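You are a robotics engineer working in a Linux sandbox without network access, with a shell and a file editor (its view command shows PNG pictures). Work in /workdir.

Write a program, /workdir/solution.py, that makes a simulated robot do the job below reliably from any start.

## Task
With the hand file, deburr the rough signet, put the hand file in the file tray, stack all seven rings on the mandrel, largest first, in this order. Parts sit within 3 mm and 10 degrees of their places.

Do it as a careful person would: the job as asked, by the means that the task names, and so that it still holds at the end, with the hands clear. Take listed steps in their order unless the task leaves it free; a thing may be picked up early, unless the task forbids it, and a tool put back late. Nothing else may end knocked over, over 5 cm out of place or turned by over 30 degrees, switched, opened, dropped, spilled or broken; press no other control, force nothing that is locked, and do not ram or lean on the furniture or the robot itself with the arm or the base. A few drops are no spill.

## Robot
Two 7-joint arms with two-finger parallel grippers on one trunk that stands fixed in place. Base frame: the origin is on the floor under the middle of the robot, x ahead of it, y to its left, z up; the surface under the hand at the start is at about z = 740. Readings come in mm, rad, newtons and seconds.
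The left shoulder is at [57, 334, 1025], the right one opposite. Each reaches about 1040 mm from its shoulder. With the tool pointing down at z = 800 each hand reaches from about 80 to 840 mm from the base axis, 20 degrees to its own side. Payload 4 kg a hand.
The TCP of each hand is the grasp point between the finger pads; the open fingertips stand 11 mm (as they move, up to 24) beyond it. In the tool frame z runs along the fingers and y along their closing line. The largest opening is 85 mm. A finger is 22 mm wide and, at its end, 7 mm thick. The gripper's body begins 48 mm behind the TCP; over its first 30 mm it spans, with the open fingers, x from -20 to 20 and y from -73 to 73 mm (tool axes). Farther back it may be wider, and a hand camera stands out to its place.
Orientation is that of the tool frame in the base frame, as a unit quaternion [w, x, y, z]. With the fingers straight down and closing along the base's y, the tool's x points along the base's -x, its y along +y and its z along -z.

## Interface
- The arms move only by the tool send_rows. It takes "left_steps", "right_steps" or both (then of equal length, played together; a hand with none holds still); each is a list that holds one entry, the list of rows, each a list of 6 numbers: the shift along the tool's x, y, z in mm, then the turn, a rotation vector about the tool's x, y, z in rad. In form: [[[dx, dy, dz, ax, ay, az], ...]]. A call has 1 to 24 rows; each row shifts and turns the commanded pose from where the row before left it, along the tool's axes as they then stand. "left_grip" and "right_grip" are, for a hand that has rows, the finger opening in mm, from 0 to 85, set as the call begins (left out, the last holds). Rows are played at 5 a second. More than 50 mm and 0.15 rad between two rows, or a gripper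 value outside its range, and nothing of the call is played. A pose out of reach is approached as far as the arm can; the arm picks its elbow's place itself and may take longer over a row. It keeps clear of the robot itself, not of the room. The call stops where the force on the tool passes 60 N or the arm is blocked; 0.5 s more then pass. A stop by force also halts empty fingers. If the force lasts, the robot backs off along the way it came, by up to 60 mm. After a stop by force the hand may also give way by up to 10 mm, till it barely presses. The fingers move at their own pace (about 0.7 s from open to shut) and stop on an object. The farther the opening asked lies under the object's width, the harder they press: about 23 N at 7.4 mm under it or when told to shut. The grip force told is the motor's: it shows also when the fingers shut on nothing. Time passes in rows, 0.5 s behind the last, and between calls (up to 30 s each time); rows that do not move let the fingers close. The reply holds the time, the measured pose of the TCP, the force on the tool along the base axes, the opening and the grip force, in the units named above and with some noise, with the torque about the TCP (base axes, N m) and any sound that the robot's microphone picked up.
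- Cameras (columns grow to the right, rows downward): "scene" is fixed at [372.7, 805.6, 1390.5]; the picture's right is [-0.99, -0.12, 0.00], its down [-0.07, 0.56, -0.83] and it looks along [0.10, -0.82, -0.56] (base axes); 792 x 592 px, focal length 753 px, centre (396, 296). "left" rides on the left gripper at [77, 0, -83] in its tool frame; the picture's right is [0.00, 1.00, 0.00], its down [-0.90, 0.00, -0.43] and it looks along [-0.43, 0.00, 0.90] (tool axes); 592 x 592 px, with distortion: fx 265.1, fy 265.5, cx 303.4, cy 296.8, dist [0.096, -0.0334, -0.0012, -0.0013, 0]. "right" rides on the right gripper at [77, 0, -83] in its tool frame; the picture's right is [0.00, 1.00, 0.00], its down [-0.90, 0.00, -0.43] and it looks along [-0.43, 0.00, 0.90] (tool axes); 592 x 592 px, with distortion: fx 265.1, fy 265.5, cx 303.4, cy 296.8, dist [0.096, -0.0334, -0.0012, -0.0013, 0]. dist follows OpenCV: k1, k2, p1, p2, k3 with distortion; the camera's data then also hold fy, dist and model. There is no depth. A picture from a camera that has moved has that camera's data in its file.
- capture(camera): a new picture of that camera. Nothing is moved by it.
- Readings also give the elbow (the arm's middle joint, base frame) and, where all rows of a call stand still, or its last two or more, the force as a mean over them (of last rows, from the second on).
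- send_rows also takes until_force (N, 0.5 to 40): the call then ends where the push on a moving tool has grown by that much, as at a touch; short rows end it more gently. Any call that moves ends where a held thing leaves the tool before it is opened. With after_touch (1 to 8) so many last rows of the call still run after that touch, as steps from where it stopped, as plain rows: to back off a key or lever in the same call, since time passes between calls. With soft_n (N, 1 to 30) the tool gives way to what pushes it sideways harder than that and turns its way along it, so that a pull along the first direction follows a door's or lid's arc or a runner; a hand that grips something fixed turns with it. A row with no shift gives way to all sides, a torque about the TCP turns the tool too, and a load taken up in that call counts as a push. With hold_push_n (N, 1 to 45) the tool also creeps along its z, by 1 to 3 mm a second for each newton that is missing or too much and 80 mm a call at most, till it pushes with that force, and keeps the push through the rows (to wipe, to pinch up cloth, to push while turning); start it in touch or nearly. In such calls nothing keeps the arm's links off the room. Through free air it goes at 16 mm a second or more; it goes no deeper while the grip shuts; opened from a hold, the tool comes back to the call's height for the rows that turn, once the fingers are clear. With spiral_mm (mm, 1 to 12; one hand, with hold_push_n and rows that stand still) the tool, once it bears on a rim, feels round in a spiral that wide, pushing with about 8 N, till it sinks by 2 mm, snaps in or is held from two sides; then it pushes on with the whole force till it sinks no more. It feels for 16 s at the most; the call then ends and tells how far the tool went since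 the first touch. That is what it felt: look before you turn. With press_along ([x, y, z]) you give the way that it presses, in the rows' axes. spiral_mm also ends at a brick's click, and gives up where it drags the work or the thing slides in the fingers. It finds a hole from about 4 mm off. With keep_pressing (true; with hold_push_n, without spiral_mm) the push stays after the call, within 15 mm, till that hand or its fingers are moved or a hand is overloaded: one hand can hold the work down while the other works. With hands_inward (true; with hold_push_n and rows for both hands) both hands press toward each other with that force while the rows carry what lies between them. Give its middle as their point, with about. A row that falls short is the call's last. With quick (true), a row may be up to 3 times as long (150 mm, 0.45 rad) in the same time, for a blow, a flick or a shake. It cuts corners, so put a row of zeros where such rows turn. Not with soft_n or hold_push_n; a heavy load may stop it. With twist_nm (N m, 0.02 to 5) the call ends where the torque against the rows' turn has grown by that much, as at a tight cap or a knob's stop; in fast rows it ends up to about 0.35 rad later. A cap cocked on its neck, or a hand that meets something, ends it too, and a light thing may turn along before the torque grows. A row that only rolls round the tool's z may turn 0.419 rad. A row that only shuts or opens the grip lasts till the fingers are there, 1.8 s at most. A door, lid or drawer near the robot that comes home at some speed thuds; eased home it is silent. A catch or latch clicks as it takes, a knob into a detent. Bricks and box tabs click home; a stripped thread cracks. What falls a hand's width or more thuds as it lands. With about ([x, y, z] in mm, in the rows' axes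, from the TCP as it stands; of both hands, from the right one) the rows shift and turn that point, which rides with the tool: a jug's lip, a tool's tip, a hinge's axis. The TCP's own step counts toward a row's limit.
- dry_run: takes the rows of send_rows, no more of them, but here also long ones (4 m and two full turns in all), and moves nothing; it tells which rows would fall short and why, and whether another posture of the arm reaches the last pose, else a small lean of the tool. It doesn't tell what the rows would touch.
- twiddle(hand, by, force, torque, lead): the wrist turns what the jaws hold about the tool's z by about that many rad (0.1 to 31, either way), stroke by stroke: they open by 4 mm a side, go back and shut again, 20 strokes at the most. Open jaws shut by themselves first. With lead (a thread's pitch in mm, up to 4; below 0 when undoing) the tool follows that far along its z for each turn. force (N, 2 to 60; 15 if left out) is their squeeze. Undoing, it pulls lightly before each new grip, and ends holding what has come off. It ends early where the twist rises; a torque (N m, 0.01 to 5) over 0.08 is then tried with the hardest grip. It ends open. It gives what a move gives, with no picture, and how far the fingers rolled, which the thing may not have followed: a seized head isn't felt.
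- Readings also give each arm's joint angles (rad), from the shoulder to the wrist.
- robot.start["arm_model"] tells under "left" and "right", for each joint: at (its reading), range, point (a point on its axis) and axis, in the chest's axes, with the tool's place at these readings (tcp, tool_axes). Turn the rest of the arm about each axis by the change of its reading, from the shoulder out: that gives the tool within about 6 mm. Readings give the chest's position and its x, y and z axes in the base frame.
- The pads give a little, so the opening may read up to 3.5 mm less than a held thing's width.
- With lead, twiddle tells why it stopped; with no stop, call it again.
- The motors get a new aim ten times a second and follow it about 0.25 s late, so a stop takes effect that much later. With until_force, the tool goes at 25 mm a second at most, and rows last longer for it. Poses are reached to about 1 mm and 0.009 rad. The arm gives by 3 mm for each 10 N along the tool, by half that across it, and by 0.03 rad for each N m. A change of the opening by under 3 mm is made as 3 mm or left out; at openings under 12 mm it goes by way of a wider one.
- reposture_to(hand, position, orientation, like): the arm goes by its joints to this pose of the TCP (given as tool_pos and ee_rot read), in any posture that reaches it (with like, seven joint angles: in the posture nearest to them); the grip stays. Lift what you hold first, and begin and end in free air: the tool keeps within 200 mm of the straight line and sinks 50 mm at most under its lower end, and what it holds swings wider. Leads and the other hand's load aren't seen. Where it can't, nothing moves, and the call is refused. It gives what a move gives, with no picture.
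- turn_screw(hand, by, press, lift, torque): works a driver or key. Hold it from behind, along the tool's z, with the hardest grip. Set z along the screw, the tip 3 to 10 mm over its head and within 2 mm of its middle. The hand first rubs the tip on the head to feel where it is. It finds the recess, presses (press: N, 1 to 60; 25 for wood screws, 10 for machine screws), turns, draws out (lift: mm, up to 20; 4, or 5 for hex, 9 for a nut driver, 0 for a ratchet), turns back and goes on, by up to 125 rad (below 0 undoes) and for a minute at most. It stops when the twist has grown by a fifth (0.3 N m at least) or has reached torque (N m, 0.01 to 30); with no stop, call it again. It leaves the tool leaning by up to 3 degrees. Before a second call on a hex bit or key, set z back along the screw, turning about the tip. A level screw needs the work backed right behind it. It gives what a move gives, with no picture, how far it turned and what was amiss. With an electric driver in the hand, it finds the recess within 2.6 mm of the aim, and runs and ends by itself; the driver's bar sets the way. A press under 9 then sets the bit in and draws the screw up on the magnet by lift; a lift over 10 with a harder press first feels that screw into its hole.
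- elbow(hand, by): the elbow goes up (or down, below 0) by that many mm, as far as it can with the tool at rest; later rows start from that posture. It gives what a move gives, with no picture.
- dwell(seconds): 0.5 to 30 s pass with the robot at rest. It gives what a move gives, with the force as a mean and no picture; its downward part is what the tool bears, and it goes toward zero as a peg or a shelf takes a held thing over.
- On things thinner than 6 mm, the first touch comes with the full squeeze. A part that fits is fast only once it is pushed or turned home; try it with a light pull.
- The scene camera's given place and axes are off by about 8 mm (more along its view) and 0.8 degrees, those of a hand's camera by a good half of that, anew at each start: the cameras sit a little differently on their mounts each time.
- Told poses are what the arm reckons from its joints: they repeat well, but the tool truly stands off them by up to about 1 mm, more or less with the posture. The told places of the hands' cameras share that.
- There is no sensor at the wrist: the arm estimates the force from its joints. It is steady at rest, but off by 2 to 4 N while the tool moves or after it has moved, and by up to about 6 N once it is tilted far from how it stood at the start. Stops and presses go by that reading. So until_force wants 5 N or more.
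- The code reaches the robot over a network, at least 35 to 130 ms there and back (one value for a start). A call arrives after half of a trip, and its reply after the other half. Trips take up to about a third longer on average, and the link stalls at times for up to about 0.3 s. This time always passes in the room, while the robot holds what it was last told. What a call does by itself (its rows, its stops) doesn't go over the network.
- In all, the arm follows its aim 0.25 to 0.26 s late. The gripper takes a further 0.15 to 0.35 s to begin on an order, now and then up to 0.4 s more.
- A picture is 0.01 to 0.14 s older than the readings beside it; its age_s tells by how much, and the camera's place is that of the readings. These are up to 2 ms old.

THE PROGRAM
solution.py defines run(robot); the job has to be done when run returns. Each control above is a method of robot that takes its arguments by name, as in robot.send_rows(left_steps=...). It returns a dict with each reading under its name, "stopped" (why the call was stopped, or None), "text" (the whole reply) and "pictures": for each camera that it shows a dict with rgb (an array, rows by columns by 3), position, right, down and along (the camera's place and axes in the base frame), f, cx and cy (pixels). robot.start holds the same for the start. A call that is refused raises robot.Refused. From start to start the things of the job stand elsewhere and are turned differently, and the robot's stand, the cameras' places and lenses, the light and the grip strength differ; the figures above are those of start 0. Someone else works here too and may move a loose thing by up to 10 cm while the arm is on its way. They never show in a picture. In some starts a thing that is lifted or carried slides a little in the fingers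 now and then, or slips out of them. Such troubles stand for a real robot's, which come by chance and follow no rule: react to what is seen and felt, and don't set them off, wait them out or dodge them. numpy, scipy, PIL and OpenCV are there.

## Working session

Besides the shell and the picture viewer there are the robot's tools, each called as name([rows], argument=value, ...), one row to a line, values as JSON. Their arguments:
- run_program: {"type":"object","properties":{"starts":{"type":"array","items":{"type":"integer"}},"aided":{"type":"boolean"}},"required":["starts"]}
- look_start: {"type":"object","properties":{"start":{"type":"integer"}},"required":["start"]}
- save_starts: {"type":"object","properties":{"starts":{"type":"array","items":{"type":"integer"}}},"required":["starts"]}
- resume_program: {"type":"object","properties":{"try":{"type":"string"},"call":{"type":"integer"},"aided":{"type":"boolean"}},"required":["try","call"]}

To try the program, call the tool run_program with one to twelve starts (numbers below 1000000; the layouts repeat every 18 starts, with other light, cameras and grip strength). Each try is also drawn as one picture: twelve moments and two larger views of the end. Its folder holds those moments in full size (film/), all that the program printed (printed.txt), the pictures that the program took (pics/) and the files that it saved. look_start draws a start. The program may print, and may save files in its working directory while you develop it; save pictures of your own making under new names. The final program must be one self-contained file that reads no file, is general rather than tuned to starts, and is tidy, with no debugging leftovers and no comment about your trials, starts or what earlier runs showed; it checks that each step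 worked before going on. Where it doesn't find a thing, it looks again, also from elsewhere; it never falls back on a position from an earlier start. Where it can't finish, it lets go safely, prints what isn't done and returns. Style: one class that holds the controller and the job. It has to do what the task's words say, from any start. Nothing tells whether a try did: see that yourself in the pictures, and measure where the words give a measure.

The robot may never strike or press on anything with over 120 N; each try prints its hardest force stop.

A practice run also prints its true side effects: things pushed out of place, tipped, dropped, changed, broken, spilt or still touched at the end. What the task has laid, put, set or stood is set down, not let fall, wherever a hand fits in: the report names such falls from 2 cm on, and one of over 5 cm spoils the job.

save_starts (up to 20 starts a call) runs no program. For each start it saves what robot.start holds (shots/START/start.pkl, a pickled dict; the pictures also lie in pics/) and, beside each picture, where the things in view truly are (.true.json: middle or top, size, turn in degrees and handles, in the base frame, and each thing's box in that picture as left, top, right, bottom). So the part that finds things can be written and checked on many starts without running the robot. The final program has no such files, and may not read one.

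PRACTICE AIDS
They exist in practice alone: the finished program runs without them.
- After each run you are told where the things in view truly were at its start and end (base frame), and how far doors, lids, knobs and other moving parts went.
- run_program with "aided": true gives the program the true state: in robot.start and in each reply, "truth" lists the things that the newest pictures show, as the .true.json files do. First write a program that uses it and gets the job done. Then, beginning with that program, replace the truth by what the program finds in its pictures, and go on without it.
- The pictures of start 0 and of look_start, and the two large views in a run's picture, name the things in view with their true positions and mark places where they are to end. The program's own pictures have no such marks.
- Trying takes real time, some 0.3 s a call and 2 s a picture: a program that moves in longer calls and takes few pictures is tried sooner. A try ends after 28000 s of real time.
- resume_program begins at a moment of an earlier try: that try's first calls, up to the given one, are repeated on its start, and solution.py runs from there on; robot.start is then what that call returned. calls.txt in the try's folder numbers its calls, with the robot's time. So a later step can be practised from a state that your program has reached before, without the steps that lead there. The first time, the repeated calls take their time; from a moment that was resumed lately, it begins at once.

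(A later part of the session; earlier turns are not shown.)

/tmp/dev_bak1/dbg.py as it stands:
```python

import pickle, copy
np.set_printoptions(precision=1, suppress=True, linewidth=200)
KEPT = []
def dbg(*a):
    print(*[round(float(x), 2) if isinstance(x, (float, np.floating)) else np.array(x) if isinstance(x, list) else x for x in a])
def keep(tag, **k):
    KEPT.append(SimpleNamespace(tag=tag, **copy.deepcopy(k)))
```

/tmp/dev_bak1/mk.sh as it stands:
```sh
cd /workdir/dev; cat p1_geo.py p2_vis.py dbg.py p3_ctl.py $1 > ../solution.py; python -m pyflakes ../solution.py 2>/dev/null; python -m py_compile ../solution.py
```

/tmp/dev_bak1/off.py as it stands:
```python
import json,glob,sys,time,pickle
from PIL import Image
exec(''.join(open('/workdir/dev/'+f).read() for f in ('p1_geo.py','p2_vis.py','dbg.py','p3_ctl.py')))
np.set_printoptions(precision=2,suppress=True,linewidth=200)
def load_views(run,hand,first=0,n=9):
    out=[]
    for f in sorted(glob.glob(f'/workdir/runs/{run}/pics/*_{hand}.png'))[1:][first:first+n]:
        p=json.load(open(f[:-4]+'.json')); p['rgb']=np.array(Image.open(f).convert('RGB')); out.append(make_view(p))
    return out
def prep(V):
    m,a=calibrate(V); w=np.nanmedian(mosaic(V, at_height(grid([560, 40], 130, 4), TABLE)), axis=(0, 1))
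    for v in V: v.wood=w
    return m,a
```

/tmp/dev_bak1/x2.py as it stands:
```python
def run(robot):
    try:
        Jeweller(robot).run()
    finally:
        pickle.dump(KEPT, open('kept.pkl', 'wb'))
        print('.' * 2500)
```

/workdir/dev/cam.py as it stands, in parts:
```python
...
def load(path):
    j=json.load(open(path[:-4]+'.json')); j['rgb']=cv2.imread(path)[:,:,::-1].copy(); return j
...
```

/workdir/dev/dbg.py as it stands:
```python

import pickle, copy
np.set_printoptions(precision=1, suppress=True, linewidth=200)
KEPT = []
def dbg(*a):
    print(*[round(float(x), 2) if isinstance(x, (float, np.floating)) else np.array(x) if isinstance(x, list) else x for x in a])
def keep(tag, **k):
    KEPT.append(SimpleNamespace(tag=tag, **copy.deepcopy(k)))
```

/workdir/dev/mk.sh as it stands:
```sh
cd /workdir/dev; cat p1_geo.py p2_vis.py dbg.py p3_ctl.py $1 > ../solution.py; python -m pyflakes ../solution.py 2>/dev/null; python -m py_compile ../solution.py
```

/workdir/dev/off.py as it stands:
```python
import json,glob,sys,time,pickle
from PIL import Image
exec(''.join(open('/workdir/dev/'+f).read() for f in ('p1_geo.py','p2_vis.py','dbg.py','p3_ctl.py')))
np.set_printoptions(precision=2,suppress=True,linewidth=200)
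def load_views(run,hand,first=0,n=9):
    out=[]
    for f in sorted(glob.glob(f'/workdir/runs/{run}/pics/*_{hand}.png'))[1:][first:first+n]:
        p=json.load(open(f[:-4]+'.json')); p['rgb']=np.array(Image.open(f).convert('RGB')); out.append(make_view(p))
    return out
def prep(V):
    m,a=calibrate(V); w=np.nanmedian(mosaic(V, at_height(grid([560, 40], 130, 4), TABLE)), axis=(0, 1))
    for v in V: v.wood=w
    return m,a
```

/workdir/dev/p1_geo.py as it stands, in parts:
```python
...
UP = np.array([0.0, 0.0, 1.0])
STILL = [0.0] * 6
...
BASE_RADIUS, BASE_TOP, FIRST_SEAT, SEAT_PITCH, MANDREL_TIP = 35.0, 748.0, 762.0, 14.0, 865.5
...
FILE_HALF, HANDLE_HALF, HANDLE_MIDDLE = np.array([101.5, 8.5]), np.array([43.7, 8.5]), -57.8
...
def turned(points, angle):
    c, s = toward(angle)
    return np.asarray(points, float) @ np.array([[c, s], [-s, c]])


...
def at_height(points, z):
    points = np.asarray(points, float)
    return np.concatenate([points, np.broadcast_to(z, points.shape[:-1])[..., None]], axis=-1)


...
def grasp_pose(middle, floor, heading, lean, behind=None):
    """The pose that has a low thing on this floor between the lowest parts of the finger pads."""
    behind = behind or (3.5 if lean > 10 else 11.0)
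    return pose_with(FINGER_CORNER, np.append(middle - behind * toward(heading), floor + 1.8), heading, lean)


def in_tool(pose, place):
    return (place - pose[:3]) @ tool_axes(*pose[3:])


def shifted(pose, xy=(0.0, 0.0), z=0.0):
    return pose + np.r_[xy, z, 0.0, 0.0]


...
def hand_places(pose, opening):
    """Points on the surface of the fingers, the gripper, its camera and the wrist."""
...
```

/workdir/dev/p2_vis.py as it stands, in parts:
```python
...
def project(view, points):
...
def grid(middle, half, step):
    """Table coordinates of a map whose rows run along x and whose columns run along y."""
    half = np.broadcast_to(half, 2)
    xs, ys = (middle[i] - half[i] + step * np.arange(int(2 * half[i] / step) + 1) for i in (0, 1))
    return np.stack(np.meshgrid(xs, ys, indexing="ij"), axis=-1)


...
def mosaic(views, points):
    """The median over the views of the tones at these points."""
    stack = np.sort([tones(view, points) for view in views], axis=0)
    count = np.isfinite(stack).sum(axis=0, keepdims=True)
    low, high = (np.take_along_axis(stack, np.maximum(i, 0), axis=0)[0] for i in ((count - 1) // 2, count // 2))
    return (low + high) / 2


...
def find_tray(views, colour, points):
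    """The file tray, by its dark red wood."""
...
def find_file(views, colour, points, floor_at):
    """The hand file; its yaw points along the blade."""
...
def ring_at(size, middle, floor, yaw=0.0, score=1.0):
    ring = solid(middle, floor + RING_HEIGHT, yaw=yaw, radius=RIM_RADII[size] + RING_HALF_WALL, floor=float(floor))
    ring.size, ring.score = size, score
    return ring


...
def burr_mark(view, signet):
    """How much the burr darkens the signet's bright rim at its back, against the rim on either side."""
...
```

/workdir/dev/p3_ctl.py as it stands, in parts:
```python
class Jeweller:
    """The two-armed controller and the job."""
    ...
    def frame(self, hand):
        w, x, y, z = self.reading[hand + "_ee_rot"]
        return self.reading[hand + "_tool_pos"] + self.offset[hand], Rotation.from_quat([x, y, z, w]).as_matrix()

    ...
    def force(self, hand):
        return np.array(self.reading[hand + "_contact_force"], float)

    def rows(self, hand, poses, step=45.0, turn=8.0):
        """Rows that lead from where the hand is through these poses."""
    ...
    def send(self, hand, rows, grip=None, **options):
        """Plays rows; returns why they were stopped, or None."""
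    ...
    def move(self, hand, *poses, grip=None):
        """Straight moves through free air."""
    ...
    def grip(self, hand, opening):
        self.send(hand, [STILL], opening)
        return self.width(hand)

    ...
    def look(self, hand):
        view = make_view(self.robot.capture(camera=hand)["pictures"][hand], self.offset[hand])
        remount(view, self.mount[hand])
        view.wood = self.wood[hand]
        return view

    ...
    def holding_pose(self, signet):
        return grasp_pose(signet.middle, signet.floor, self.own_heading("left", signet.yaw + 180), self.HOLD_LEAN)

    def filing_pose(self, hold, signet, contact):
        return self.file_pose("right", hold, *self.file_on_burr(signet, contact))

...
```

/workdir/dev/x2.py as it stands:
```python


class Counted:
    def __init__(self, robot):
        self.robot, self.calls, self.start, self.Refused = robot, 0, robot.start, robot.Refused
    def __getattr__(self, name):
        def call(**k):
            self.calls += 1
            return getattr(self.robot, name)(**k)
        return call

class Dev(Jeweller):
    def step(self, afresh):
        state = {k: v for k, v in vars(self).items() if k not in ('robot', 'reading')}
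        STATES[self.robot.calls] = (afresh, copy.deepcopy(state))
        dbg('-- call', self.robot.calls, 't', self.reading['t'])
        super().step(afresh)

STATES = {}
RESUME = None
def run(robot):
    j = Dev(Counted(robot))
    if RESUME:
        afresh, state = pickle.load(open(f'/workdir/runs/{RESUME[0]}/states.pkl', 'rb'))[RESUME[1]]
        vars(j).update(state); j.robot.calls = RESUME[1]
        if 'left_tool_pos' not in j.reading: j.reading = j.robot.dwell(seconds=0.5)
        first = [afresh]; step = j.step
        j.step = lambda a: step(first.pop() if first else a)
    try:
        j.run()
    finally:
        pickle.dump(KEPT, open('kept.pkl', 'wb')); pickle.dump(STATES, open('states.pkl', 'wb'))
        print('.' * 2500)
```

View /workdir/runs/029_start9/film.png

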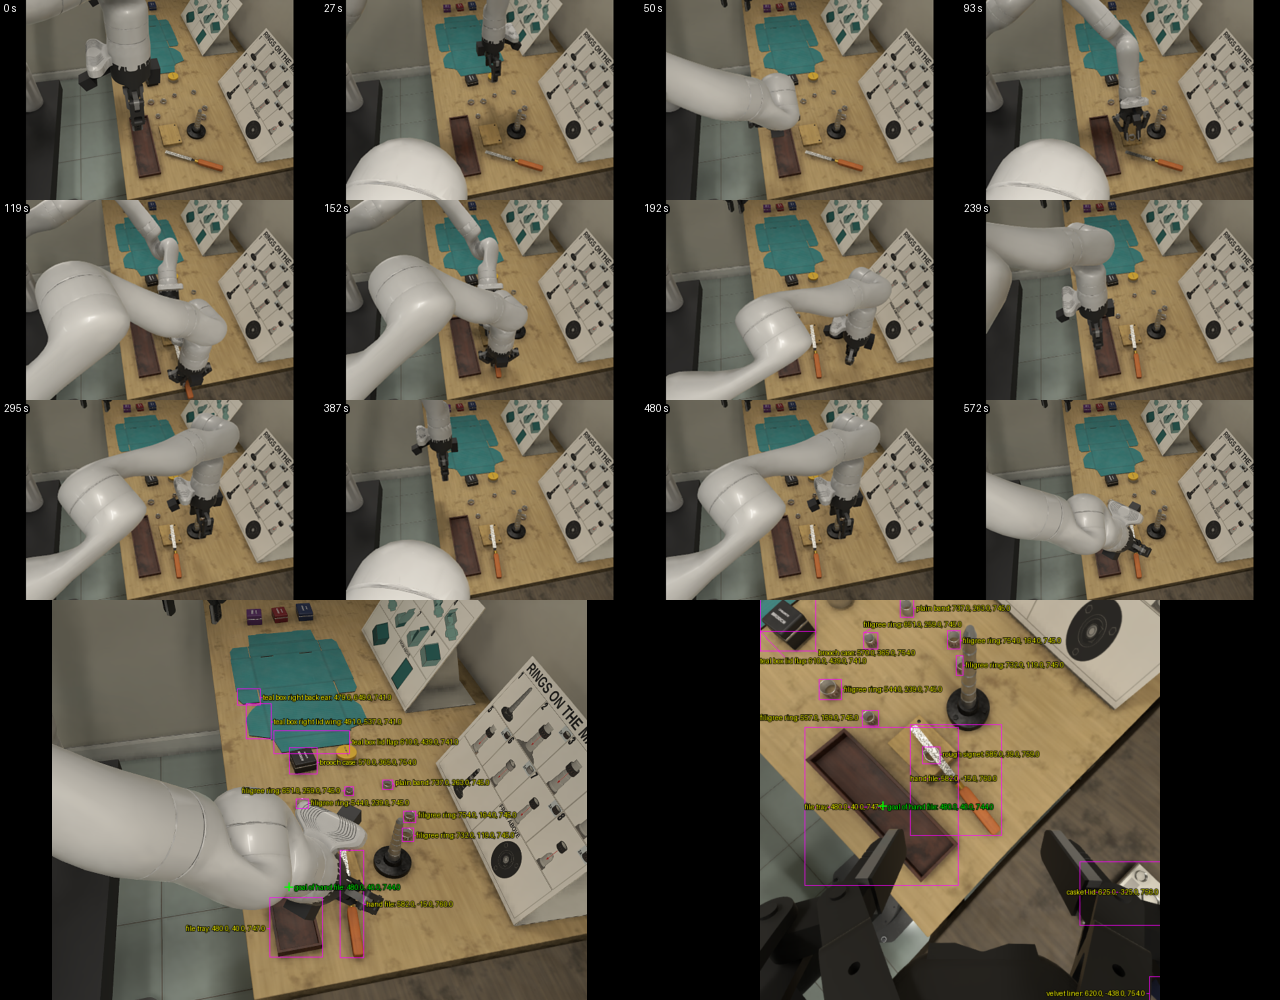

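```bash
cd /workdir && for n in 0 11 15; do echo == $n; grep -v '^\.\.\.' runs/029_start$n/printed.txt | cut -c1-110 | grep -v -e '^-- call' -e '^cal' -e '^ seen' -e '^ grip' -e '^ \[' ; done
```

```text
== 0
rings 0:0.98@596,136 1:0.99@535,32 2:0.98@664,37 3:0.94@555,231 4:0.91@557,279 5:0.92@601,311 6:0.96@608,185
map [-101.   -1.] [745.9   0. ] [380.1  40.3  90. ] [ 629.2 -117.2 -138.4] [[569. 367.]
move 2 right [665.9  37.9 767.6  28.7  12. ] to [475.3  36.2] 90.0
 set True [-0.4 -0.2  0.5  0.2  0.3] [0.1 0.2 2.2] 23.2
filing [655.5 -93.9 768.1  41.6  20. ] -42.0 180 20.0
 file 1.0 [1.  0.1] 0.07 [ 0.3  0.8  0.   1.5 -0.3  0.6  0.6]
 burr 0 0.87 [ 0.2 -0.2]
  mark 0.59
 bout 11.47 [-0.5 -0.7  0. ]
  pressed None [ 0.1  0.4 -1.1  0.  -0.3] [-1.8 -1.6 10.9]
  stroked None [ 1.2  4.8 -9.7  0.1 -0.9] [ 0.5  5.6 10.8] 17.2 23.2
  opened [ 0.7  4.3 -9.6  0.3 -0.6] [ 0.2  1.  -0.2]
  regrip 17.2 [0.3 4.7 0.1 0.2 0. ] [ 0.6 -1.3 -1.2]
 burr 1 0.9 [0.2 0.2]
  mark 0.6
 bout 11.87 [-0.1 -0.2  0.4]
  pressed None [ 0.4  0.6 -0.2 -0.4 -0.1] [-1.6 -2.9 12.2]
  stroked None [ 1.7  5.  -9.8  0.1 -1.1] [ 0.8  6.  10.8] 17.2 23.2
  opened [ 1.8  4.1 -9.6  0.2 -0.7] [-0.4  0.8 -0.9]
  regrip 17.2 [ 1.4  4.3  0.1 -0.4  0.2] [-0.8 -1.5 -0.3]
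 burr 2 0.89 [ 0.  -0.2]
  mark 0.22
 bout 10.87 [-0.7 -1.  -0.6]
  pressed None [ 0.3  0.5  0.1  0.1 -0.2] [-3.7 -1.5 10.4]
  stroked None [ 0.9  3.9 -9.6 -0.  -0.7] [0.2 3.4 8.9] 17.2 23.2
  opened [ 0.5  2.8 -9.7 -0.  -0.8] [ 0.3  0.5 -0.5]
  regrip 17.2 [0.3 3.1 0.3 0.1 0. ] [ 1.  -1.7 -1.5]
 burr 3 0.88 [0. 0.]
  mark -0.09
 bout 11.77 [-0.6 -0.5  0.3]
  pressed None [ 0.1  0.6 -0.  -0.2 -0. ] [-2.7 -1.6 12.1]
  stroked None [ 1.7  4.3 -9.5 -0.2 -1. ] [ 1.8  4.5 10.2] 17.2 23.2
  opened [ 1.3  3.1 -9.5 -0.  -1. ] [-0.4  0.3  0.1]
  regrip 17.2 [1.9 2.8 0.2 0.1 0. ] [ 0.2 -1.2 -1.3]
 burr 4 0.89 [0.2 0. ]
  mark -0.02
 bout 11.07 [-0.5 -0.3 -0.4]
  pressed None [ 0.   0.2  0.1 -0.   0.1] [-2.3 -0.8  9.2]
  stroked None [ 2.1  5.4 -9.7  0.1 -1.3] [ 0.3  5.3 10.4] 17.2 23.2
  opened [ 1.7  4.2 -9.6  0.3 -1. ] [ 1.   0.5 -0.1]
  regrip 17.2 [ 2.1  3.7 -0.4 -0.2 -0.2] [-0.2 -1.2 -1.1]
 burr 5 0.89 [-0.2  0. ]
  mark -0.16
 bout 11.47 [-0.3 -0.9  0. ]
  pressed None [ 1.1  0.3 -0.7  0.   0.3] [-1.4 -2.1 11.1]
  stroked None [ 1.4  5.4 -9.4 -0.1 -1.2] [ 0.9  5.5 10. ] 17.2 23.2
  opened [ 1.3  4.1 -9.4 -0.  -0.7] [ 0.8  1.6 -0.6]
  regrip 17.2 [ 1.6  4.  -0.5 -0.1  0.3] [-0.1  0.  -0.2]
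 burr 6 0.9 [0. 0.]
  mark -0.16
 bout 11.37 [ 0.2 -1.2 -0.1]
  pressed None [-0.1  0.6 -0.9  0.1  0.1] [-2.7 -2.1 10.8]
  stroked None [ 2.1  4.8 -9.7 -0.4 -1. ] [ 0.5  5.3 11.7] 17.2 23.2
  opened [ 1.6  3.2 -9.5 -0.2 -0.6] [ 0.3 -0.1 -0.5]
  regrip 17.2 [ 1.6  2.6 -0.9 -0.1 -0.1] [ 0.  -0.8 -1. ]
 burr 7 0.89 [0. 0.]
  mark -0.13
stow right [380.2  75.4 772.1  90.   20. ]
 set True [ 0.3 -0.5  2.2 -0.4 -0. ] [-0.6 -0.1  2.1] 17.2
 stowed (array([3.2, 0.9]), np.float64(179.66898180085576))
 file 0.77 [1.5 0.4] -0.26 [ 0.3  0.7 -0.7  1.8  0.4  0.5  0.4]
stow right [380.3  74.8 772.1  90.   20. ]
 set True [ 0.   0.  -0.5  0.3 -0.2] [ 0.2 -0.8  2.7] 17.2
 stowed (array([-0.9,  1.1]), np.float64(-179.6238732786777))
stack 0 left [593.5 143.2 767.9 -70.   33. ] -75.0
 inhand 26.8 0.6 [-0.4  0.9] base 0.52 [ 0.  -0.3] [-0.3  0.8 -0.9  1.6  0.2  0.6  0.8]
 seat True -0.7 [0.1 1.2] [ 0.8 -4.2  2.8] 26.8
stack 1 left [527.3  31.7 767.9   0.   33. ] -75.0
 inhand 25.5 0.59 [-0.6  1. ] base 0.52 [ 0.1 -0.8] [-0.4  0.9 -1.   1.6  0.4  0.6  0.7]
 seat True 6.7 [0.6 0.2] [ 0.8 -1.   3.3] 25.2
 seat True 6.5 [0.2 0.1] [ 0.9 -1.4  3.2] 25.2
 seat True 6.0 [-0.1  0.2] [ 1.  -1.5  2.4] 25.2
 seat True 5.0 [ 0.1 -0.1] [ 0.9 -1.6  1.1] 25.2
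 seat True 0.2 [0.1 0. ] [ 1.3 -1.7  2.9] 25.2
stack 2 left [475.4  29.3 781.9  87.8  33. ] -90.0
 inhand 23.2 0.52 [-1.8  0.4] base 0.58 [-0.1 -0.7] [-0.4  1.  -1.1  1.4  0.5  0.9  0.9]
 seat True 4.4 [0.6 0.1] [ 0.5 -1.8  1.6] 23.2
 seat True 4.4 [-0.3  0.1] [ 0.9 -1.4  2.3] 23.2
 seat True 4.4 [0.2 0. ] [-0.2 -0.5  2.4] 23.2
 seat True 4.4 [ 0.  -0.1] [-0.1 -0.6  2.4] 23.2
 seat True 4.4 [-0.1  0. ] [ 0.1 -0.8  2.2] 23.2
 seat True 4.3 [-0.1 -0.1] [ 0.6 -1.   1.2] 23.2
 felt 11.5 18.8 23.5
 seat True 1.18 [0. 0.] [ 1.7 -5.1 -0.4] 23.2
stack 3 left [553.  237.4 767.9 -70.   33. ] -75.0
 inhand 22.5 0.52 [-0.2  0.7] base 0.56 [-0.1 -0.5] [-0.4  0.9 -1.   1.6  0.4  0.6  0.7]
 seat True 0.3 [0.3 0. ] [ 3.2 -3.9 -0.2] 22.5
stack 4 left [554.3 285.5 767.9 -70.   33. ] -75.0
 inhand 20.8 0.48 [0.5 1.1] base 0.65 [-0.4  0.4] [-0.4  0.9 -1.   1.6  0.4  0.6  0.7]
 seat True 0.6 [ 0.7 -0.3] [ 2.7 -3.2  2.6] 20.8
stack 5 left [597.3 317.1 767.9 -60.   33. ] -75.0
 inhand 19.5 0.5 [1.3 1.1] base 0.62 [-0.3  0.3] [-0.4  0.9 -1.   1.6  0.4  0.6  0.7]
 seat True 0.1 [ 0.7 -0.7] [ 1.6 -3.2 -0.1] 19.5
stack 6 left [603.9 191.4 767.9 -60.   33. ] -75.0
 inhand 18.0 0.39 [-0.5  1.2] base 0.6 [-0.1  0.4] [-0.3  0.9 -1.   1.6  0.4  0.6  0.7]
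 seat True 0.4 [0.9 0.1] [ 2.3 -4.1  1. ] 18.0
The job is done.
== 11
rings 0:0.98@534,0 1:0.96@731,-96 2:0.96@652,-55 3:0.97@623,-205 4:0.94@743,-6 5:0.93@734,93 6:0.96@588,-263
map [-102.    0.] [802.1  -0.1] [ 430.2 -159.3   90. ] [ 710.9 -285.5  -64.1] [[623. 166.]
move 2 right [651.9 -54.5 765.8 -72.7   0. ] to [ 533.3 -162.5] 90.0
 set True [ 0.4 -0.  -0.2  0.1 -0.2] [ 0.  -0.8  2.5] 23.7
filing [ 691.2 -244.8  767.6  -64.1   12. ] -42.0 0 12.0
 file 0.96 [-1.5 -0.1] -0.11 [ 0.4  0.9  0.4  1.1 -0.1  1.1 -1.2]
 burr 0 0.89 [-0.2  0.4]
  mark 0.54
 bout 12.27 [ 1.8 -1.5  0.8]
  pressed None [-0.3  0.  -0.3 -0.1  0.3] [-2.1 -2.5 10.8]
  stroked None [ 1.1  6.1 -7.3  0.2  0.7] [-0.8  6.5 14.3] 17.2 23.1
  opened [ 1.2  4.5 -7.5 -0.1  0.1] [-0.3 -1.2  0.8]
  regrip 17.2 [ 0.7  4.6  0.  -0.1  0. ] [-0.1 -2.9  1.6]
 burr 1 0.9 [0.  0.2]
  mark 0.56
 bout 12.07 [-1.  -3.1  0.6]
  pressed None [ 0.5  0.  -0.4 -0.  -0.1] [-3.7 -2.8 12.7]
  stroked None [ 0.5  5.7 -7.4 -0.2  0.7] [-2.5  3.5 14.3] 17.2 23.1
  opened [ 0.6  4.8 -7.4 -0.   0.8] [ 0.3 -2.6  1.2]
  regrip 17.2 [ 0.3  4.5 -0.4 -0.  -0.1] [ 0.  -2.2  0.9]
 burr 2 0.91 [0. 0.]
  mark 0.14
 bout 11.67 [-0.4 -2.3  0.2]
  pressed None [ 0.1 -0.4 -0.8 -0.1 -0. ] [-3.5 -1.2 11.8]
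  stroked None [ 0.6  4.9 -7.3  0.1  0.5] [-1.   4.4 12.7] 17.2 23.1
  opened [ 0.3  3.4 -7.5  0.3  0.3] [ 0.8 -2.2  1.3]
  regrip 17.2 [-0.1  3.5 -0.1  0.2 -0.2] [-0.2 -2.6  2.1]
 burr 3 0.93 [0.  0.2]
  mark 0.02
 bout 12.47 [-0.4 -0.6  1. ]
  pressed None [-0.3  0.2 -0.3  0.1 -0. ] [-3.1 -3.4 13.6]
  stroked None [ 0.7  5.5 -7.4 -0.2  0.7] [ 0.4  5.2 11.3] 17.2 23.1
  opened [ 0.2  4.5 -7.4  0.1  0.7] [ 0.2 -2.2  1.3]
  regrip 17.2 [ 0.2  4.7 -0.2  0.1 -0.2] [-0.1 -2.1  0.3]
 burr 4 0.93 [0. 0.]
  mark 0.05
 bout 12.67 [ 0.6 -1.4  1.2]
  pressed None [ 0.5  0.  -0.4  0.1  0.1] [-4.7 -3.  13.5]
  stroked None [ 0.3  7.1 -7.3 -0.4  0.6] [-1.5  4.7 14.4] 17.2 23.1
  opened [ 0.4  6.7 -7.2 -0.2  0.5] [-0.2 -1.6  0.7]
  regrip 17.2 [-0.1  6.4  0.1  0.3  0.1] [-0.5 -2.5  1.5]
 burr 5 0.93 [ 0.  -0.2]
  mark 0.03
stow right [ 430.1 -204.6  771.6   90.    12. ]
 set True [ 0.6 -0.3 -0.4 -0.2  0.2] [ 0.4 -0.5  1.2] 17.2
 stowed (array([-6.2, -1.1]), np.float64(-0.3025714936866848))
 file 1.0 [-5.  -0.3] -0.13 [-0.1  0.6 -0.6  2.   0.5  0.7  0.8]
stow right [ 430.6 -199.6  769.8   89.9    0. ]
 set True [ 0.2  0.3 -0.6 -0.1 -0.1] [ 1.2 -2.7  3. ] 17.2
 stowed (array([ 5.5, -0.6]), np.float64(-0.2417435969485382))
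 file 1.0 [-3.5 -0.2] -0.09 [-0.1  0.6 -0.6  2.   0.5  0.7  0.8]
stow right [ 430.5 -199.3  769.8   90.     0. ]
 set True [-0.6  0.1 -0.1  0.4  0.1] [ 0.5 -1.9  0.1] 17.2
 stowed (array([3.6, 0.6]), np.float64(0.34655793459111806))
 file 1.0 [-3.2 -0.1] -0.06 [-0.1  0.6 -0.6  2.   0.5  0.7  0.8]
stow right [ 430.5 -199.3  769.8   90.     0. ]
 set True [-0.5  0.6 -0.5  0.2  0.1] [ 0.8 -0.7  1.5] 17.2
 stowed (array([ 3.8, -0.8]), np.float64(0.11502128003837697))
 file 1.0 [-3.3  0. ] -0.02 [-0.   0.6 -0.5  2.   0.4  0.7  0.8]
stow right [ 430.4 -199.3  769.8   90.     0. ]
 set True [0.1 0.6 0.2 0.1 0.1] [ 0.9 -0.7  1.5] 17.2
 stowed (array([ 3.1, -0.3]), np.float64(-0.030239099906452793))
 file 1.0 [-2.8 -0.2] 0.04 [-0.   0.6 -0.5  2.   0.4  0.7  0.8]
stow right [ 430.4 -199.6  769.8   90.     0. ]
 set True [ 1.  -0.1 -0.3  0.1 -0.1] [-0.3 -0.2  1.2] 17.2
 stowed (array([ 0. , -1.1]), np.float64(-0.5361599636958374))
stack 0 right [532.6  -6.8 767.9  80.   33. ] 60.0
 inhand 27.3 0.55 [ 0.1 -0.6] base 0.67 [ 0.1 -0.2] [-0.3  0.7 -0.6  1.6 -0.1  0.5  1. ]
 seat True -0.1 [ 0.9 -0.4] [ 2.3 -5.7  1.4] 27.3
stack 1 right [ 730.  -103.1  767.9   80.    33. ] 60.0
 inhand 25.5 0.54 [ 0.  -0.4] base 0.65 [-0.  -0.2] [-0.3  0.7 -0.6  1.6 -0.1  0.5  1. ]
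 seat True 0.6 [ 0.9 -0.3] [ 1.5 -1.9  1.4] 25.5
stack 2 right [ 532.1 -152.3  781.9  -84.5   33. ] 90.0
 inhand 23.1 0.65 [1.6 0.2] base 0.5 [-0.1  0.2] [-0.4  1.  -0.9  1.3  0.2  1.   1.3]
 seat True 0.9 [ 0.9 -0.4] [ 0.3 -3.1  2.5] 23.1
stack 3 right [ 620.  -211.6  767.9   70.    33. ] 60.0
 inhand 22.1 0.43 [ 0.1 -0.9] base 0.52 [0.8 0.6] [-0.4  0.8 -0.7  1.6  0.1  0.5  0.9]
 seat True 0.2 [ 0.5 -0.3] [ 0.3 -3.3  2.4] 22.1
stack 4 right [737.8 -11.2 767.9  50.   33. ] 60.0
 inhand 20.3 0.36 [-0.5  0.9] base 0.48 [ 0.1 -0.2] [-0.4  0.8 -0.8  1.6  0.1  0.5  0.8]
 seat True 0.8 [ 0.1 -0.5] [ 0.5 -1.3  1.8] 20.3
stack 5 left [728.8  98.7 767.9 -50.   33. ] -60.0
 inhand 19.5 0.48 [ 0.1 -0.3] base 0.5 [-0.4  0.4] [ 0.6  0.8  0.1  1.3 -0.6  0.6  0.8]
 seat True 0.7 [-0.4 -0.1] [ 2.3 -1.6 -1.3] 19.5
stack 6 right [ 584.6 -268.9  767.9   60.    33. ] 60.0
 inhand 17.9 0.39 [-0.1 -1. ] base 0.62 [-0.2 -0.6] [-0.3  0.7 -0.7  1.6 -0.   0.5  1. ]
 seat True 0.9 [0.4 0.6] [2.  0.  2.9] 17.9
The job is done.
== 15
rings 0:0.94@697,91 1:0.89@611,257 2:0.72@685,237 3:0.86@696,303 4:0.95@535,15 5:0.83@412,317 6:0.84@746,219
map [-101.   -1.] [815.6  -0.1] [428.7  89.2  90. ] [670.  -21.4  43. ] [[ 615.  422.]
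move 2 left [683.8 239.  768.2 -68.9  22. ] to [550.8  85.1] 27.0
 set True [-0.3 -0.5  0.1 -0.1  0.2] [-0.5  0.1  2.4] 24.5
filing [632.6 -56.3 768.2  43.   25. ] -42.0 0 25.0
 file 0.98 [-1.5  0.9] 0.08 [ 0.4  0.7  0.   1.6 -0.4  0.4  0.7]
 burr 0 0.76 [-1.  -0.4]
  mark 0.33
 bout 11.77 [-1.  -0.9  0.3]
  pressed None [ 0.9  0.6  0.2 -0.   0.1] [-3.2 -1.9 11.8]
  stroked None [-1.   6.2 -7.7  0.5  0.8] [-2.7  4.4  9.9] 17.3 23.0
  opened [-1.   5.4 -7.8  0.2  0.8] [-0.6 -0.1  0.3]
  regrip 17.3 [-1.   5.8 -0.5 -0.1 -0.2] [-0.7 -1.8  1.1]
 burr 1 0.79 [ 0.  -0.2]
  mark 0.26
 bout 11.47 [-0.4 -1.2  0. ]
  pressed None [-0.1  0.3 -1.4  0.1  0. ] [-3.5 -3.  12.5]
  stroked None [-1.5  6.8 -7.9  0.2  1.2] [-3.8  6.3 11.7] 17.3 23.0
  opened [-0.9  6.  -8.   0.3  1.3] [-0.7  0.6 -0.2]
  regrip 17.3 [-1.2  6.4 -1.  -0.2  0.1] [ 0.4 -1.9 -0.3]
 burr 2 0.81 [0.  0.2]
  mark -0.01
 bout 12.17 [ 0.1 -1.3  0.7]
  pressed None [ 0.7  0.  -1.1  0.4  0.3] [-4.  -4.3 12.2]
  stroked None [-2.2  7.1 -7.8 -0.1  0.7] [-3.6  5.5 11.5] 17.3 23.0
  opened [-2.3  6.5 -7.7  0.1  0.5] [-1.6  1.   0. ]
  regrip 17.3 [-2.7  6.8 -1.1 -0.   0. ] [ 1.2 -1.9  0.8]
 burr 3 0.81 [0.  0.2]
  mark -0.03
 bout 10.67 [-1.1 -1.  -0.8]
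  pressed None [ 0.4 -0.8 -1.4  0.1  0.5] [-4.9 -3.5 11.1]
  stroked None [-2.   6.5 -7.7 -0.   0.6] [-4.4  4.3 10.8] 17.3 23.0
  opened [-1.9  5.5 -7.7  0.2  0.3] [-1.3  0.5  0.4]
  regrip 17.3 [-2.5  5.4  0.2  0.2 -0.3] [-1.2  0.6  0.2]
 burr 4 0.8 [0. 0.]
  mark -0.02
 bout 11.47 [-1.2 -1.1  0. ]
  pressed None [-0.4  0.1 -0.2 -0.2  0.2] [-4.5 -3.1 11.2]
  stroked None [-2.2  7.  -7.7  0.3  0.7] [-4.2  4.3 11.6] 17.3 23.0
  opened [-1.8  6.1 -7.8  0.3  0.7] [-0.5 -0.7 -1.2]
  regrip 17.3 [-2.1  6.2 -0.7 -0.2 -0.2] [-0.2 -0.9 -1.1]
 burr 5 0.79 [0. 0.]
  mark -0.02
stow right [428.7  38.1 772.2  90.   25. ]
 set True [-0.5 -0.4 -1.3  0.1 -0.3] [-0.8 -0.2  1.2] 17.3
 stowed (array([-14.2,   1.6]), np.float64(0.23439211817384376))
 file 1.0 [ 3.8 -0.2] -0.1 [0.7 0.6 0.  1.7 0.  0.8 0.9]
stow left [428.5  45.  769.8 -90.    0. ]
 set True [ 0.3 -0.4  0.2 -0.  -0.1] [0.  1.7 3.1] 17.3
 stowed (array([-2.1,  0.8]), np.float64(0.11868459986374091))
 file 0.98 [3.  0.1] -0.15 [ 0.6  0.6 -0.   1.7  0.   0.8  0.9]
stow left [428.8  45.4 769.8 -90.    0. ]
 set True [ 0.9 -0.  -0.3 -0.1 -0.2] [0.4 0.7 1.8] 17.3
 stowed (array([-3. , -0.2]), np.float64(-0.09433572024522618))
 file 0.95 [1. 0.] -0.05 [ 0.7  0.6 -0.   1.7  0.   0.8  0.9]
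stow left [428.6  45.5 769.8 -90.    0. ]
 set True [ 0.2  0.4 -0.5  0.  -0. ] [ 0.9 -0.1  2.1] 17.3
 stowed (array([-0.1,  0.5]), np.float64(0.12140169158428193))
stack 0 right [694.6  83.6 767.9  70.   33. ] 60.0
 inhand 27.4 0.65 [-0.5  0.4] base 0.54 [-0.2  0.9] [ 0.4  0.8 -0.2  1.3 -0.3  0.5  0.7]
 seat True 0.0 [-0.6 -0.3] [0.5 0.9 3.3] 27.4
stack 1 left [605.9 263.1 767.9 -50.   33. ] -60.0
 inhand 25.6 0.58 [-0.4 -0.2] base 0.29 [ 0.8 -1.4] [ 0.   0.6 -0.1  1.6 -0.7  0.6  1.4]
 seat True 0.8 [ 0.2 -0.5] [0.7 0.6 1.3] 25.6
move 2 left [548.3  84.4 779.8 -60.9   0. ] to [548.3  84.4] 90.0
 set True [ 0.5 -0.3 -0.1  0.2  0.1] [0.1 0.5 2.2] 23.0
stack 2 left [548.2  91.8 781.9 -89.6  33. ] -90.0
 inhand 23.0 0.57 [-0.2 -1.2] base 0.44 [-0.2 -1.2] [-0.2  0.9 -0.5  1.3 -0.2  1.   1.5]
 seat True 1.1 [-0.1  1.4] [1.4 2.2 3.3] 23.0
stack 3 left [691.5 308.4 767.9 -50.   33. ] -60.0
 inhand 22.3 0.56 [ 0.4 -0.5] base 0.56 [-0.3  0. ] [-0.1  0.7 -0.4  1.6 -0.4  0.5  1.2]
 seat True 0.7 [0.2 0.4] [1.  0.6 1.9] 22.3
stack 4 left [534.   22.2 767.9 -80.   33. ] -60.0
 inhand 20.9 0.42 [-0.4 -2.3] base 0.52 [-0.3  0.2] [-0.1  0.7 -0.4  1.6 -0.4  0.5  1.2]
 seat True 0.7 [0.5 0.7] [ 0.4 -0.8  2.5] 20.9
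stack 5 right [412.2 309.5 767.9  90.   33. ] 60.0
 inhand 19.4 0.45 [-0.2  0.3] base 0.58 [-0.8  0.1] [ 0.4  0.8 -0.3  1.3 -0.2  0.5  0.6]
 seat True 0.4 [0.5 0.1] [1.3 0.3 1.2] 19.4
stack 6 left [740.7 224.1 767.9 -40.   33. ] -60.0
 inhand 18.0 0.31 [ 0.2 -0.1] base 0.6 [-0.3  0.2] [-0.1  0.7 -0.4  1.6 -0.4  0.6  1.2]
 seat True 0.8 [0.5 0.9] [1.  0.2 2.9] 18.0
The job is done.
```

```bash
cd /workdir && grep -n -e '^-- call' runs/029_start11/printed.txt | head -4; cat > dev/e18.py <<'EOF'
exec(open('/workdir/dev/off.py').read())
j=Jeweller(SimpleNamespace(start={}))
s=ring_at(2,np.array([585.,39]),754,90)
holder=hand_places(j.holding_pose(s),32)
for along in (-33,-42,-52):
    out=[]
    for back,lean in ((0, 25.0), (0, 12.0), (0, 0.0), (180, 0.0), (180, 20.0)):
        pose=grasp_pose(np.array([along,0.]),740,back,lean,9.0); hold=SimpleNamespace(along=along,back=back,lean=lean,point=in_tool(pose,np.array([0,0,748.5])))
        P=[hand_places(j.filing_pose(hold,s,c),26) for c in (20,50)]
        out.append((round(np.linalg.norm(np.vstack(P)[:,None]-holder,axis=-1).min()),[round(p[:,2].min()-740,1) for p in P]))
    print(along,*[f'{a}:{b[0]},{b[1]}' for a,b in out])
EOF
python dev/e18.py
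cat > dev/x3.py <<'EOF'

def exp_bout(self, signet):
    hold, (near, far) = self.load["right"], self.STROKE
    begin, middle, end, clear = (self.filing_pose(hold, signet, contact) for contact in (far, (near + far) / 2, near, 110.0))
    share = (FILE_HALF[0] + hold.along) / (FILE_HALF[0] + (near + far) / 2)
    for pressure, n in ((5, 1), (3, 1), (3, 2)):
        self.move("right", shifted(clear, z=15.0), shifted(begin, z=15), shifted(begin, z=4))
        push = float(np.clip(self.force("right")[2] + pressure / share, 1.0, 20.0))
        press = dict(hold_push_n=push, press_along=(self.frame("right")[1].T @ -UP).tolist())
        dbg('bout', push, self.force('right'))
        for _ in range(2):
            self.send("right", [STILL] * 5, **press)
            dbg('  pressed', self.pose('right') - begin, self.force('right'))
        keep('x', view=self.look('right'))
        for _ in range(6):
            sink = self.pose("right")[2] - begin[2]
            stroke = [shifted(pose, z=sink) for pose in (middle, end, middle, begin)]
            stop = self.send("right", self.rows("right", stroke, step=45 if n == 1 else 8) + [STILL], **press)
            dbg('  stroked', stop, self.pose('right') - begin, self.force('right'), self.reading['t'])
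        keep('x', view=self.look('right'))
        self.grip("right", hold.width + self.PLAY)
        self.move("right", np.r_[self.pose("right")[:2], begin[2:]])
        self.grip("right", 0)
        self.move("right", shifted(self.pose("right"), z=15.0), shifted(clear, z=15.0))
        dbg('mark', burr_mark(self.look('left'), signet))
    raise SystemExit
Jeweller.file_bout = exp_bout
EOF
cat dev/x2.py dev/x3.py > dev/x4.py; sed -i "s/^RESUME = None/RESUME = ('029_start11', 59)/; s/^    finally:/    except SystemExit:\n        pass\n    finally:/" dev/x4.py; sh dev/mk.sh x4.py; sed -n 55,64p runs/029_start11/calls.txt | cut -c1-150
```

```text
1:-- call 0 t 0.0
7:-- call 48 t 65.0
12:-- call 60 t 100.5
55:-- call 140 t 231.8
-33 46:10.2,8.5 40:10.2,8.5 9:10.2,8.5 47:9.6,8.1 18:12.7,10.5
-42 55:8.9,7.5 48:8.9,7.5 17:8.9,7.5 56:8.4,7.1 23:11.5,9.5
-52 65:7.5,6.4 58:7.5,6.4 27:7.5,6.4 66:7.0,5.9 30:10.1,8.4
55 93.5 s send_rows
56 94.7 s send_rows
57 96.0 s send_rows
58 98.4 s send_rows
59 99.5 s send_rows
60 100.5 s send_rows
61 102.2 s send_rows
62 107.0 s send_rows
63 108.1 s send_rows
64 108.2 s capture
```

```bash
cd /workdir && sed -i "s/'029_start11', 59/'029_start11', 60/" dev/x4.py && sh dev/mk.sh x4.py
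```

```text
(no output)
```

resume_program(try="029_start11", call=60, aided=true)

```text
start 11: the program crashed; ended at 194 s after 67 calls; force stops 0; side effects: batch ring is still touched; hand file is still touched; picture: runs/030_start11/film.png
truly, at the start (base frame, mm): hand file middle [710.0, -284.0, 748.0], turned -64.0 degrees; rough signet middle [652.0, -56.0, 745.0], turned -73.0 degrees; file tray top [430.0, -160.0, 744.0], turned -90.0 degrees; filigree ring middle [534.0, 0.0, 745.0], turned 143.0 degrees; filigree ring middle [731.0, -96.0, 745.0], turned -110.0 degrees; filigree ring middle [622.0, -205.0, 745.0], turned 146.0 degrees; plain band middle [743.0, -6.0, 745.0], turned 25.0 degrees; filigree ring middle [733.0, 93.0, 745.0], turned -149.0 degrees; filigree ring middle [588.0, -263.0, 745.0], turned 109.0 degrees; file tray middle [430.0, -160.0, 747.0], turned -90.0 degrees; casket lid middle [575.0, -525.0, 756.0], turned -2.0 degrees; brooch case middle [520.0, 165.0, 754.0], turned -84.0 degrees
truly, at the end (base frame, mm): hand file middle [547.0, -282.0, 773.0], turned 96.0 degrees; rough signet middle [534.0, -161.0, 760.0], turned 93.0 degrees; file tray top [430.0, -160.0, 744.0], turned -90.0 degrees; filigree ring middle [622.0, -205.0, 745.0], turned 146.0 degrees; plain band middle [743.0, -6.0, 745.0], turned 25.0 degrees; filigree ring middle [733.0, 93.0, 745.0], turned -149.0 degrees; filigree ring middle [588.0, -263.0, 745.0], turned 109.0 degrees; file tray middle [430.0, -160.0, 747.0], turned -90.0 degrees; casket lid middle [575.0, -525.0, 756.0], turned -2.0 degrees; brooch case middle [520.0, 165.0, 754.0], turned -84.0 degrees; velvet liner middle [570.0, -638.0, 754.0],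 turned 1.0 degrees; tin middle [620.0, 165.0, 752.0], turned -90.0 degrees; leaflet middle [901.0, -20.0, 873.0], turned -86.0 degrees; teal box lid flap middle [560.0, 239.0, 741.0], turned to 0.0 degrees (shut 90.0, open 0.0)
truly, parts that move: teal box right back ear turns from 90 (shut) to 0 (open) degrees: 0 at the start, 0 to 0 on the way, 0 at the end; teal box right side turns from 90 (shut) to 0 (open) degrees: 0 at the start, 0 to 0 on the way, 0 at the end; teal box right lid wing turns from 90 (shut) to 0 (open) degrees: 0 at the start, 0 to 0 on the way, 0 at the end; teal box back wall turns from 90 (shut) to 0 (open) degrees: -0 at the start, -0 to -0 on the way, -0 at the end; teal box lid turns from 90 (shut) to 0 (open) degrees: 0 at the start, 0 to 0 on the way, 0 at the end; teal box lid flap turns from 90 (shut) to 0 (open) degrees: 0 at the start, 0 to 0 on the way, 0 at the end; teal box left lid wing turns from 90 (shut) to 0 (open) degrees: 0 at the start, 0 to 0 on the way, 0 at the end; teal box left back ear turns from 90 (shut) to 0 (open) degrees: 0 at the start, 0 to 0 on the way, 0 at the end
-- call 60 t 100.5
filing [ 691.2 -244.8  767.6  -64.1   12. ] -42.0 0 12.0
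 file 0.96 [-1.5 -0.3] -0.07 [ 0.4  0.9  0.4  1.1 -0.1  1.1 -1.2]
 grip 17.2 0.2 24.0 [ 0.3 -0.2 -0.6 -0.2  0.1]
 seen [0.1 0.7 1.  0.2 0.1 0.1 0.1] [0.4 2.3] 6.66 [ 0.2  1.  -0.4  1.6 -1.3  0.6  2.3]
 grip 23.1 -0.4 23.8 [ 0.6 -0.4  0.9 -0.5 -0. ]
 burr 0 0.89 [-0.4  0.4]
  mark 0.5
bout 12.47 [ 0.1 -0.9  1. ]
  pressed [ 0.5  0.8 -0.7 -0.  -0. ] [-2.6 -1.2 11.1]
  pressed [ 0.6  0.8 -0.8  0.  -0.2] [-3.1 -0.8 12.9]
  stroked None [ 0.3  2.9 -3.1 -0.1  0.5] [-1.5  0.3 11.5] 136.0
  stroked None [ 0.5 -0.9 -5.7  0.2 -0.2] [-1.5  2.2  9. ] 137.5
  stroked None [-0.2  1.7 -7.5 -0.1  0.1] [-0.1  5.1  9.8] 139.1
  stroked None [-0.2  1.3 -7.5  0.1  0.2] [ 0.   6.5 12.8] 140.7
  stroked None [ 0.1  0.7 -7.4 -0.1 -0.2] [-2.3  4.  13.1] 142.2
  stroked None [-0.   0.6 -7.4  0.1  0.2] [ 0.   5.7 14.9] 143.8
mark 0.55
bout 5.98 [-1.  -0.1 -0.9]
  pressed [0.3 0.8 0.  0.  0.1] [-1.4 -1.9  5.7]
  pressed [0.5 0.8 0.  0.  0. ] [-0.3 -2.6  6.1]
  stroked None [-0.4  0.8 -0.7  0.   0. ] [0.7 0.1 4. ] 156.4
  stroked None [ 0.1  0.4 -1.2  0.2  0.1] [-1.3  0.   6. ] 157.9
  stroked None [-0.1  0.7 -1.7 -0.1  0.2] [ 1.3 -0.4  2.8] 159.5
  stroked None [-0.1 -0.7 -2.4  0.1 -0.3] [-2.3 -0.5  5. ] 161.1
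  stroked None [ 0.1  0.6 -3.  -0.   0.3] [-0.4 -0.1  5.6] 162.6
  stroked None [-0.6 -0.2 -3.8  0.1 -0. ] [0.  0.8 3.3] 164.2
mark 0.43
bout 7.98 [ 1.7 -3.2  1.1]
  pressed [-0.4  0.5 -1.7  0.4  0.1] [-1.8 -2.3  9.1]
  pressed [-0.2  0.5 -1.7  0.4  0.1] [-1.1 -1.9  7.2]
  stroked None [ 0.1  1.5 -2.6 -0.1  0. ] [-0.5 -0.8  7.4] 176.5
  stroked None [-0.1  0.4 -3.7 -0.   0.2] [-1.  -0.4  7.7] 178.8
  stroked None [-0.  -0.3 -4.6  0.1 -0.1] [1.8 0.2 6.6] 181.2
  stroked None [-0.  -0.3 -5.9  0.1 -0.3] [0.  0.3 6.4] 183.6
  stroked None [ 0.3 -0.2 -7.1 -0.1 -0.1] [0.9 0.1 5.5] 185.9
  stroked None [-0.1  1.6 -7.4 -0.   0.4] [0.1 1.6 8.2] 188.3
mark 0.08
Traceback (most recent call last):
  File "solution.py", line 1359, in run
    pickle.dump(KEPT, open('kept.pkl', 'wb')); pickle.dump(STATES, open('states.pkl', 'wb'))
                                               ~~~~~~~~~~~^^^^^^^^^^^^^^^^^^^^^^^^^^^^^^^^^^
AttributeError: Can't get local object 'run.<locals>.<lambda>'
```

```bash
cd /workdir && grep ' grip' runs/029_start11/printed.txt | head -3; ls runs/029_start11/pics | sed -n 20,30p; cat > dev/e19.py <<'EOF'
exec(open('/workdir/dev/off.py').read())
rows=[]
for run in ('029_start0','029_start11','029_start15','028_start4','028_start17'):
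    k=[k for k in pickle.load(open(f'/workdir/runs/{run}/kept.pkl','rb')) if k.tag=='stow'][-1]
    V=k.views; points=grid(k.tray.middle,200.,1.); colour=mosaic(V,at_height(points,BASE_TOP))
    tray=find_tray(V,colour,points); f=find_file(V,colour,points,lambda p:744.)
    print(run,'tray map',k.tray.middle,'tray',tray.middle,'file',f.middle,f.yaw, V[0].place)
    P=f.middle+turned(grid([0,0],[135,22],0.25),f.yaw); uv=project(V[0],at_height(P,752.5)).astype(np.float32)
    im=cv2.remap(V[0].rgb,uv[...,0],uv[...,1],cv2.INTER_CUBIC).transpose(1,0,2).copy()
    for x in (-103.5,-3.7,101.5): cv2.line(im,(int((x+135)*4),0),(int((x+135)*4),40),(0,255,0))
    rows.append(im)
cv2.imwrite('/tmp/a.png',np.vstack(rows)[...,::-1])
EOF
python dev/e19.py
```

```text
 grip 23.7 0.2 23.6 [ 0.1 -0.3  0.2  0.1 -0.1]
 grip 17.2 0.2 23.8 [-0.1 -0.5  0.2 -0.   0.3]
 grip 23.1 -0.4 24.1 [-0.7 -0.7 -0.2  0.3  0.1]
025_left.png
028_left.json
028_left.png
030_left.json
030_left.png
034_right.json
034_right.png
036_right.json
036_right.png
040_right.json
040_right.png
029_start0 tray map [380.29  39.72] tray [380.36  39.75] file [381.46  40.67] -89.66048385565088 [ 377.89   39.37 1028.46]
029_start11 tray map [ 430.45 -159.6 ] tray [ 431.03 -159.55] file [ 432.12 -159.55] 89.4625072172908 [ 432.86 -158.41 1021.98]
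029_start15 tray map [428.61  89.52] tray [428.44  89.41] file [427.93  89.32] 90.07984604152631 [ 427.79   90.02 1033.86]
028_start4 tray map [375.81  33.08] tray [375.61  32.93] file [375.19  33.88] 94.13285189405951 [ 376.89   35.17 1034.4 ]
028_start17 tray map [ 430.15 -110.14] tray [ 430.44 -110.02] file [ 431.23 -108.44] -90.04144099234259 [ 436.77 -114.51 1025.11]
```

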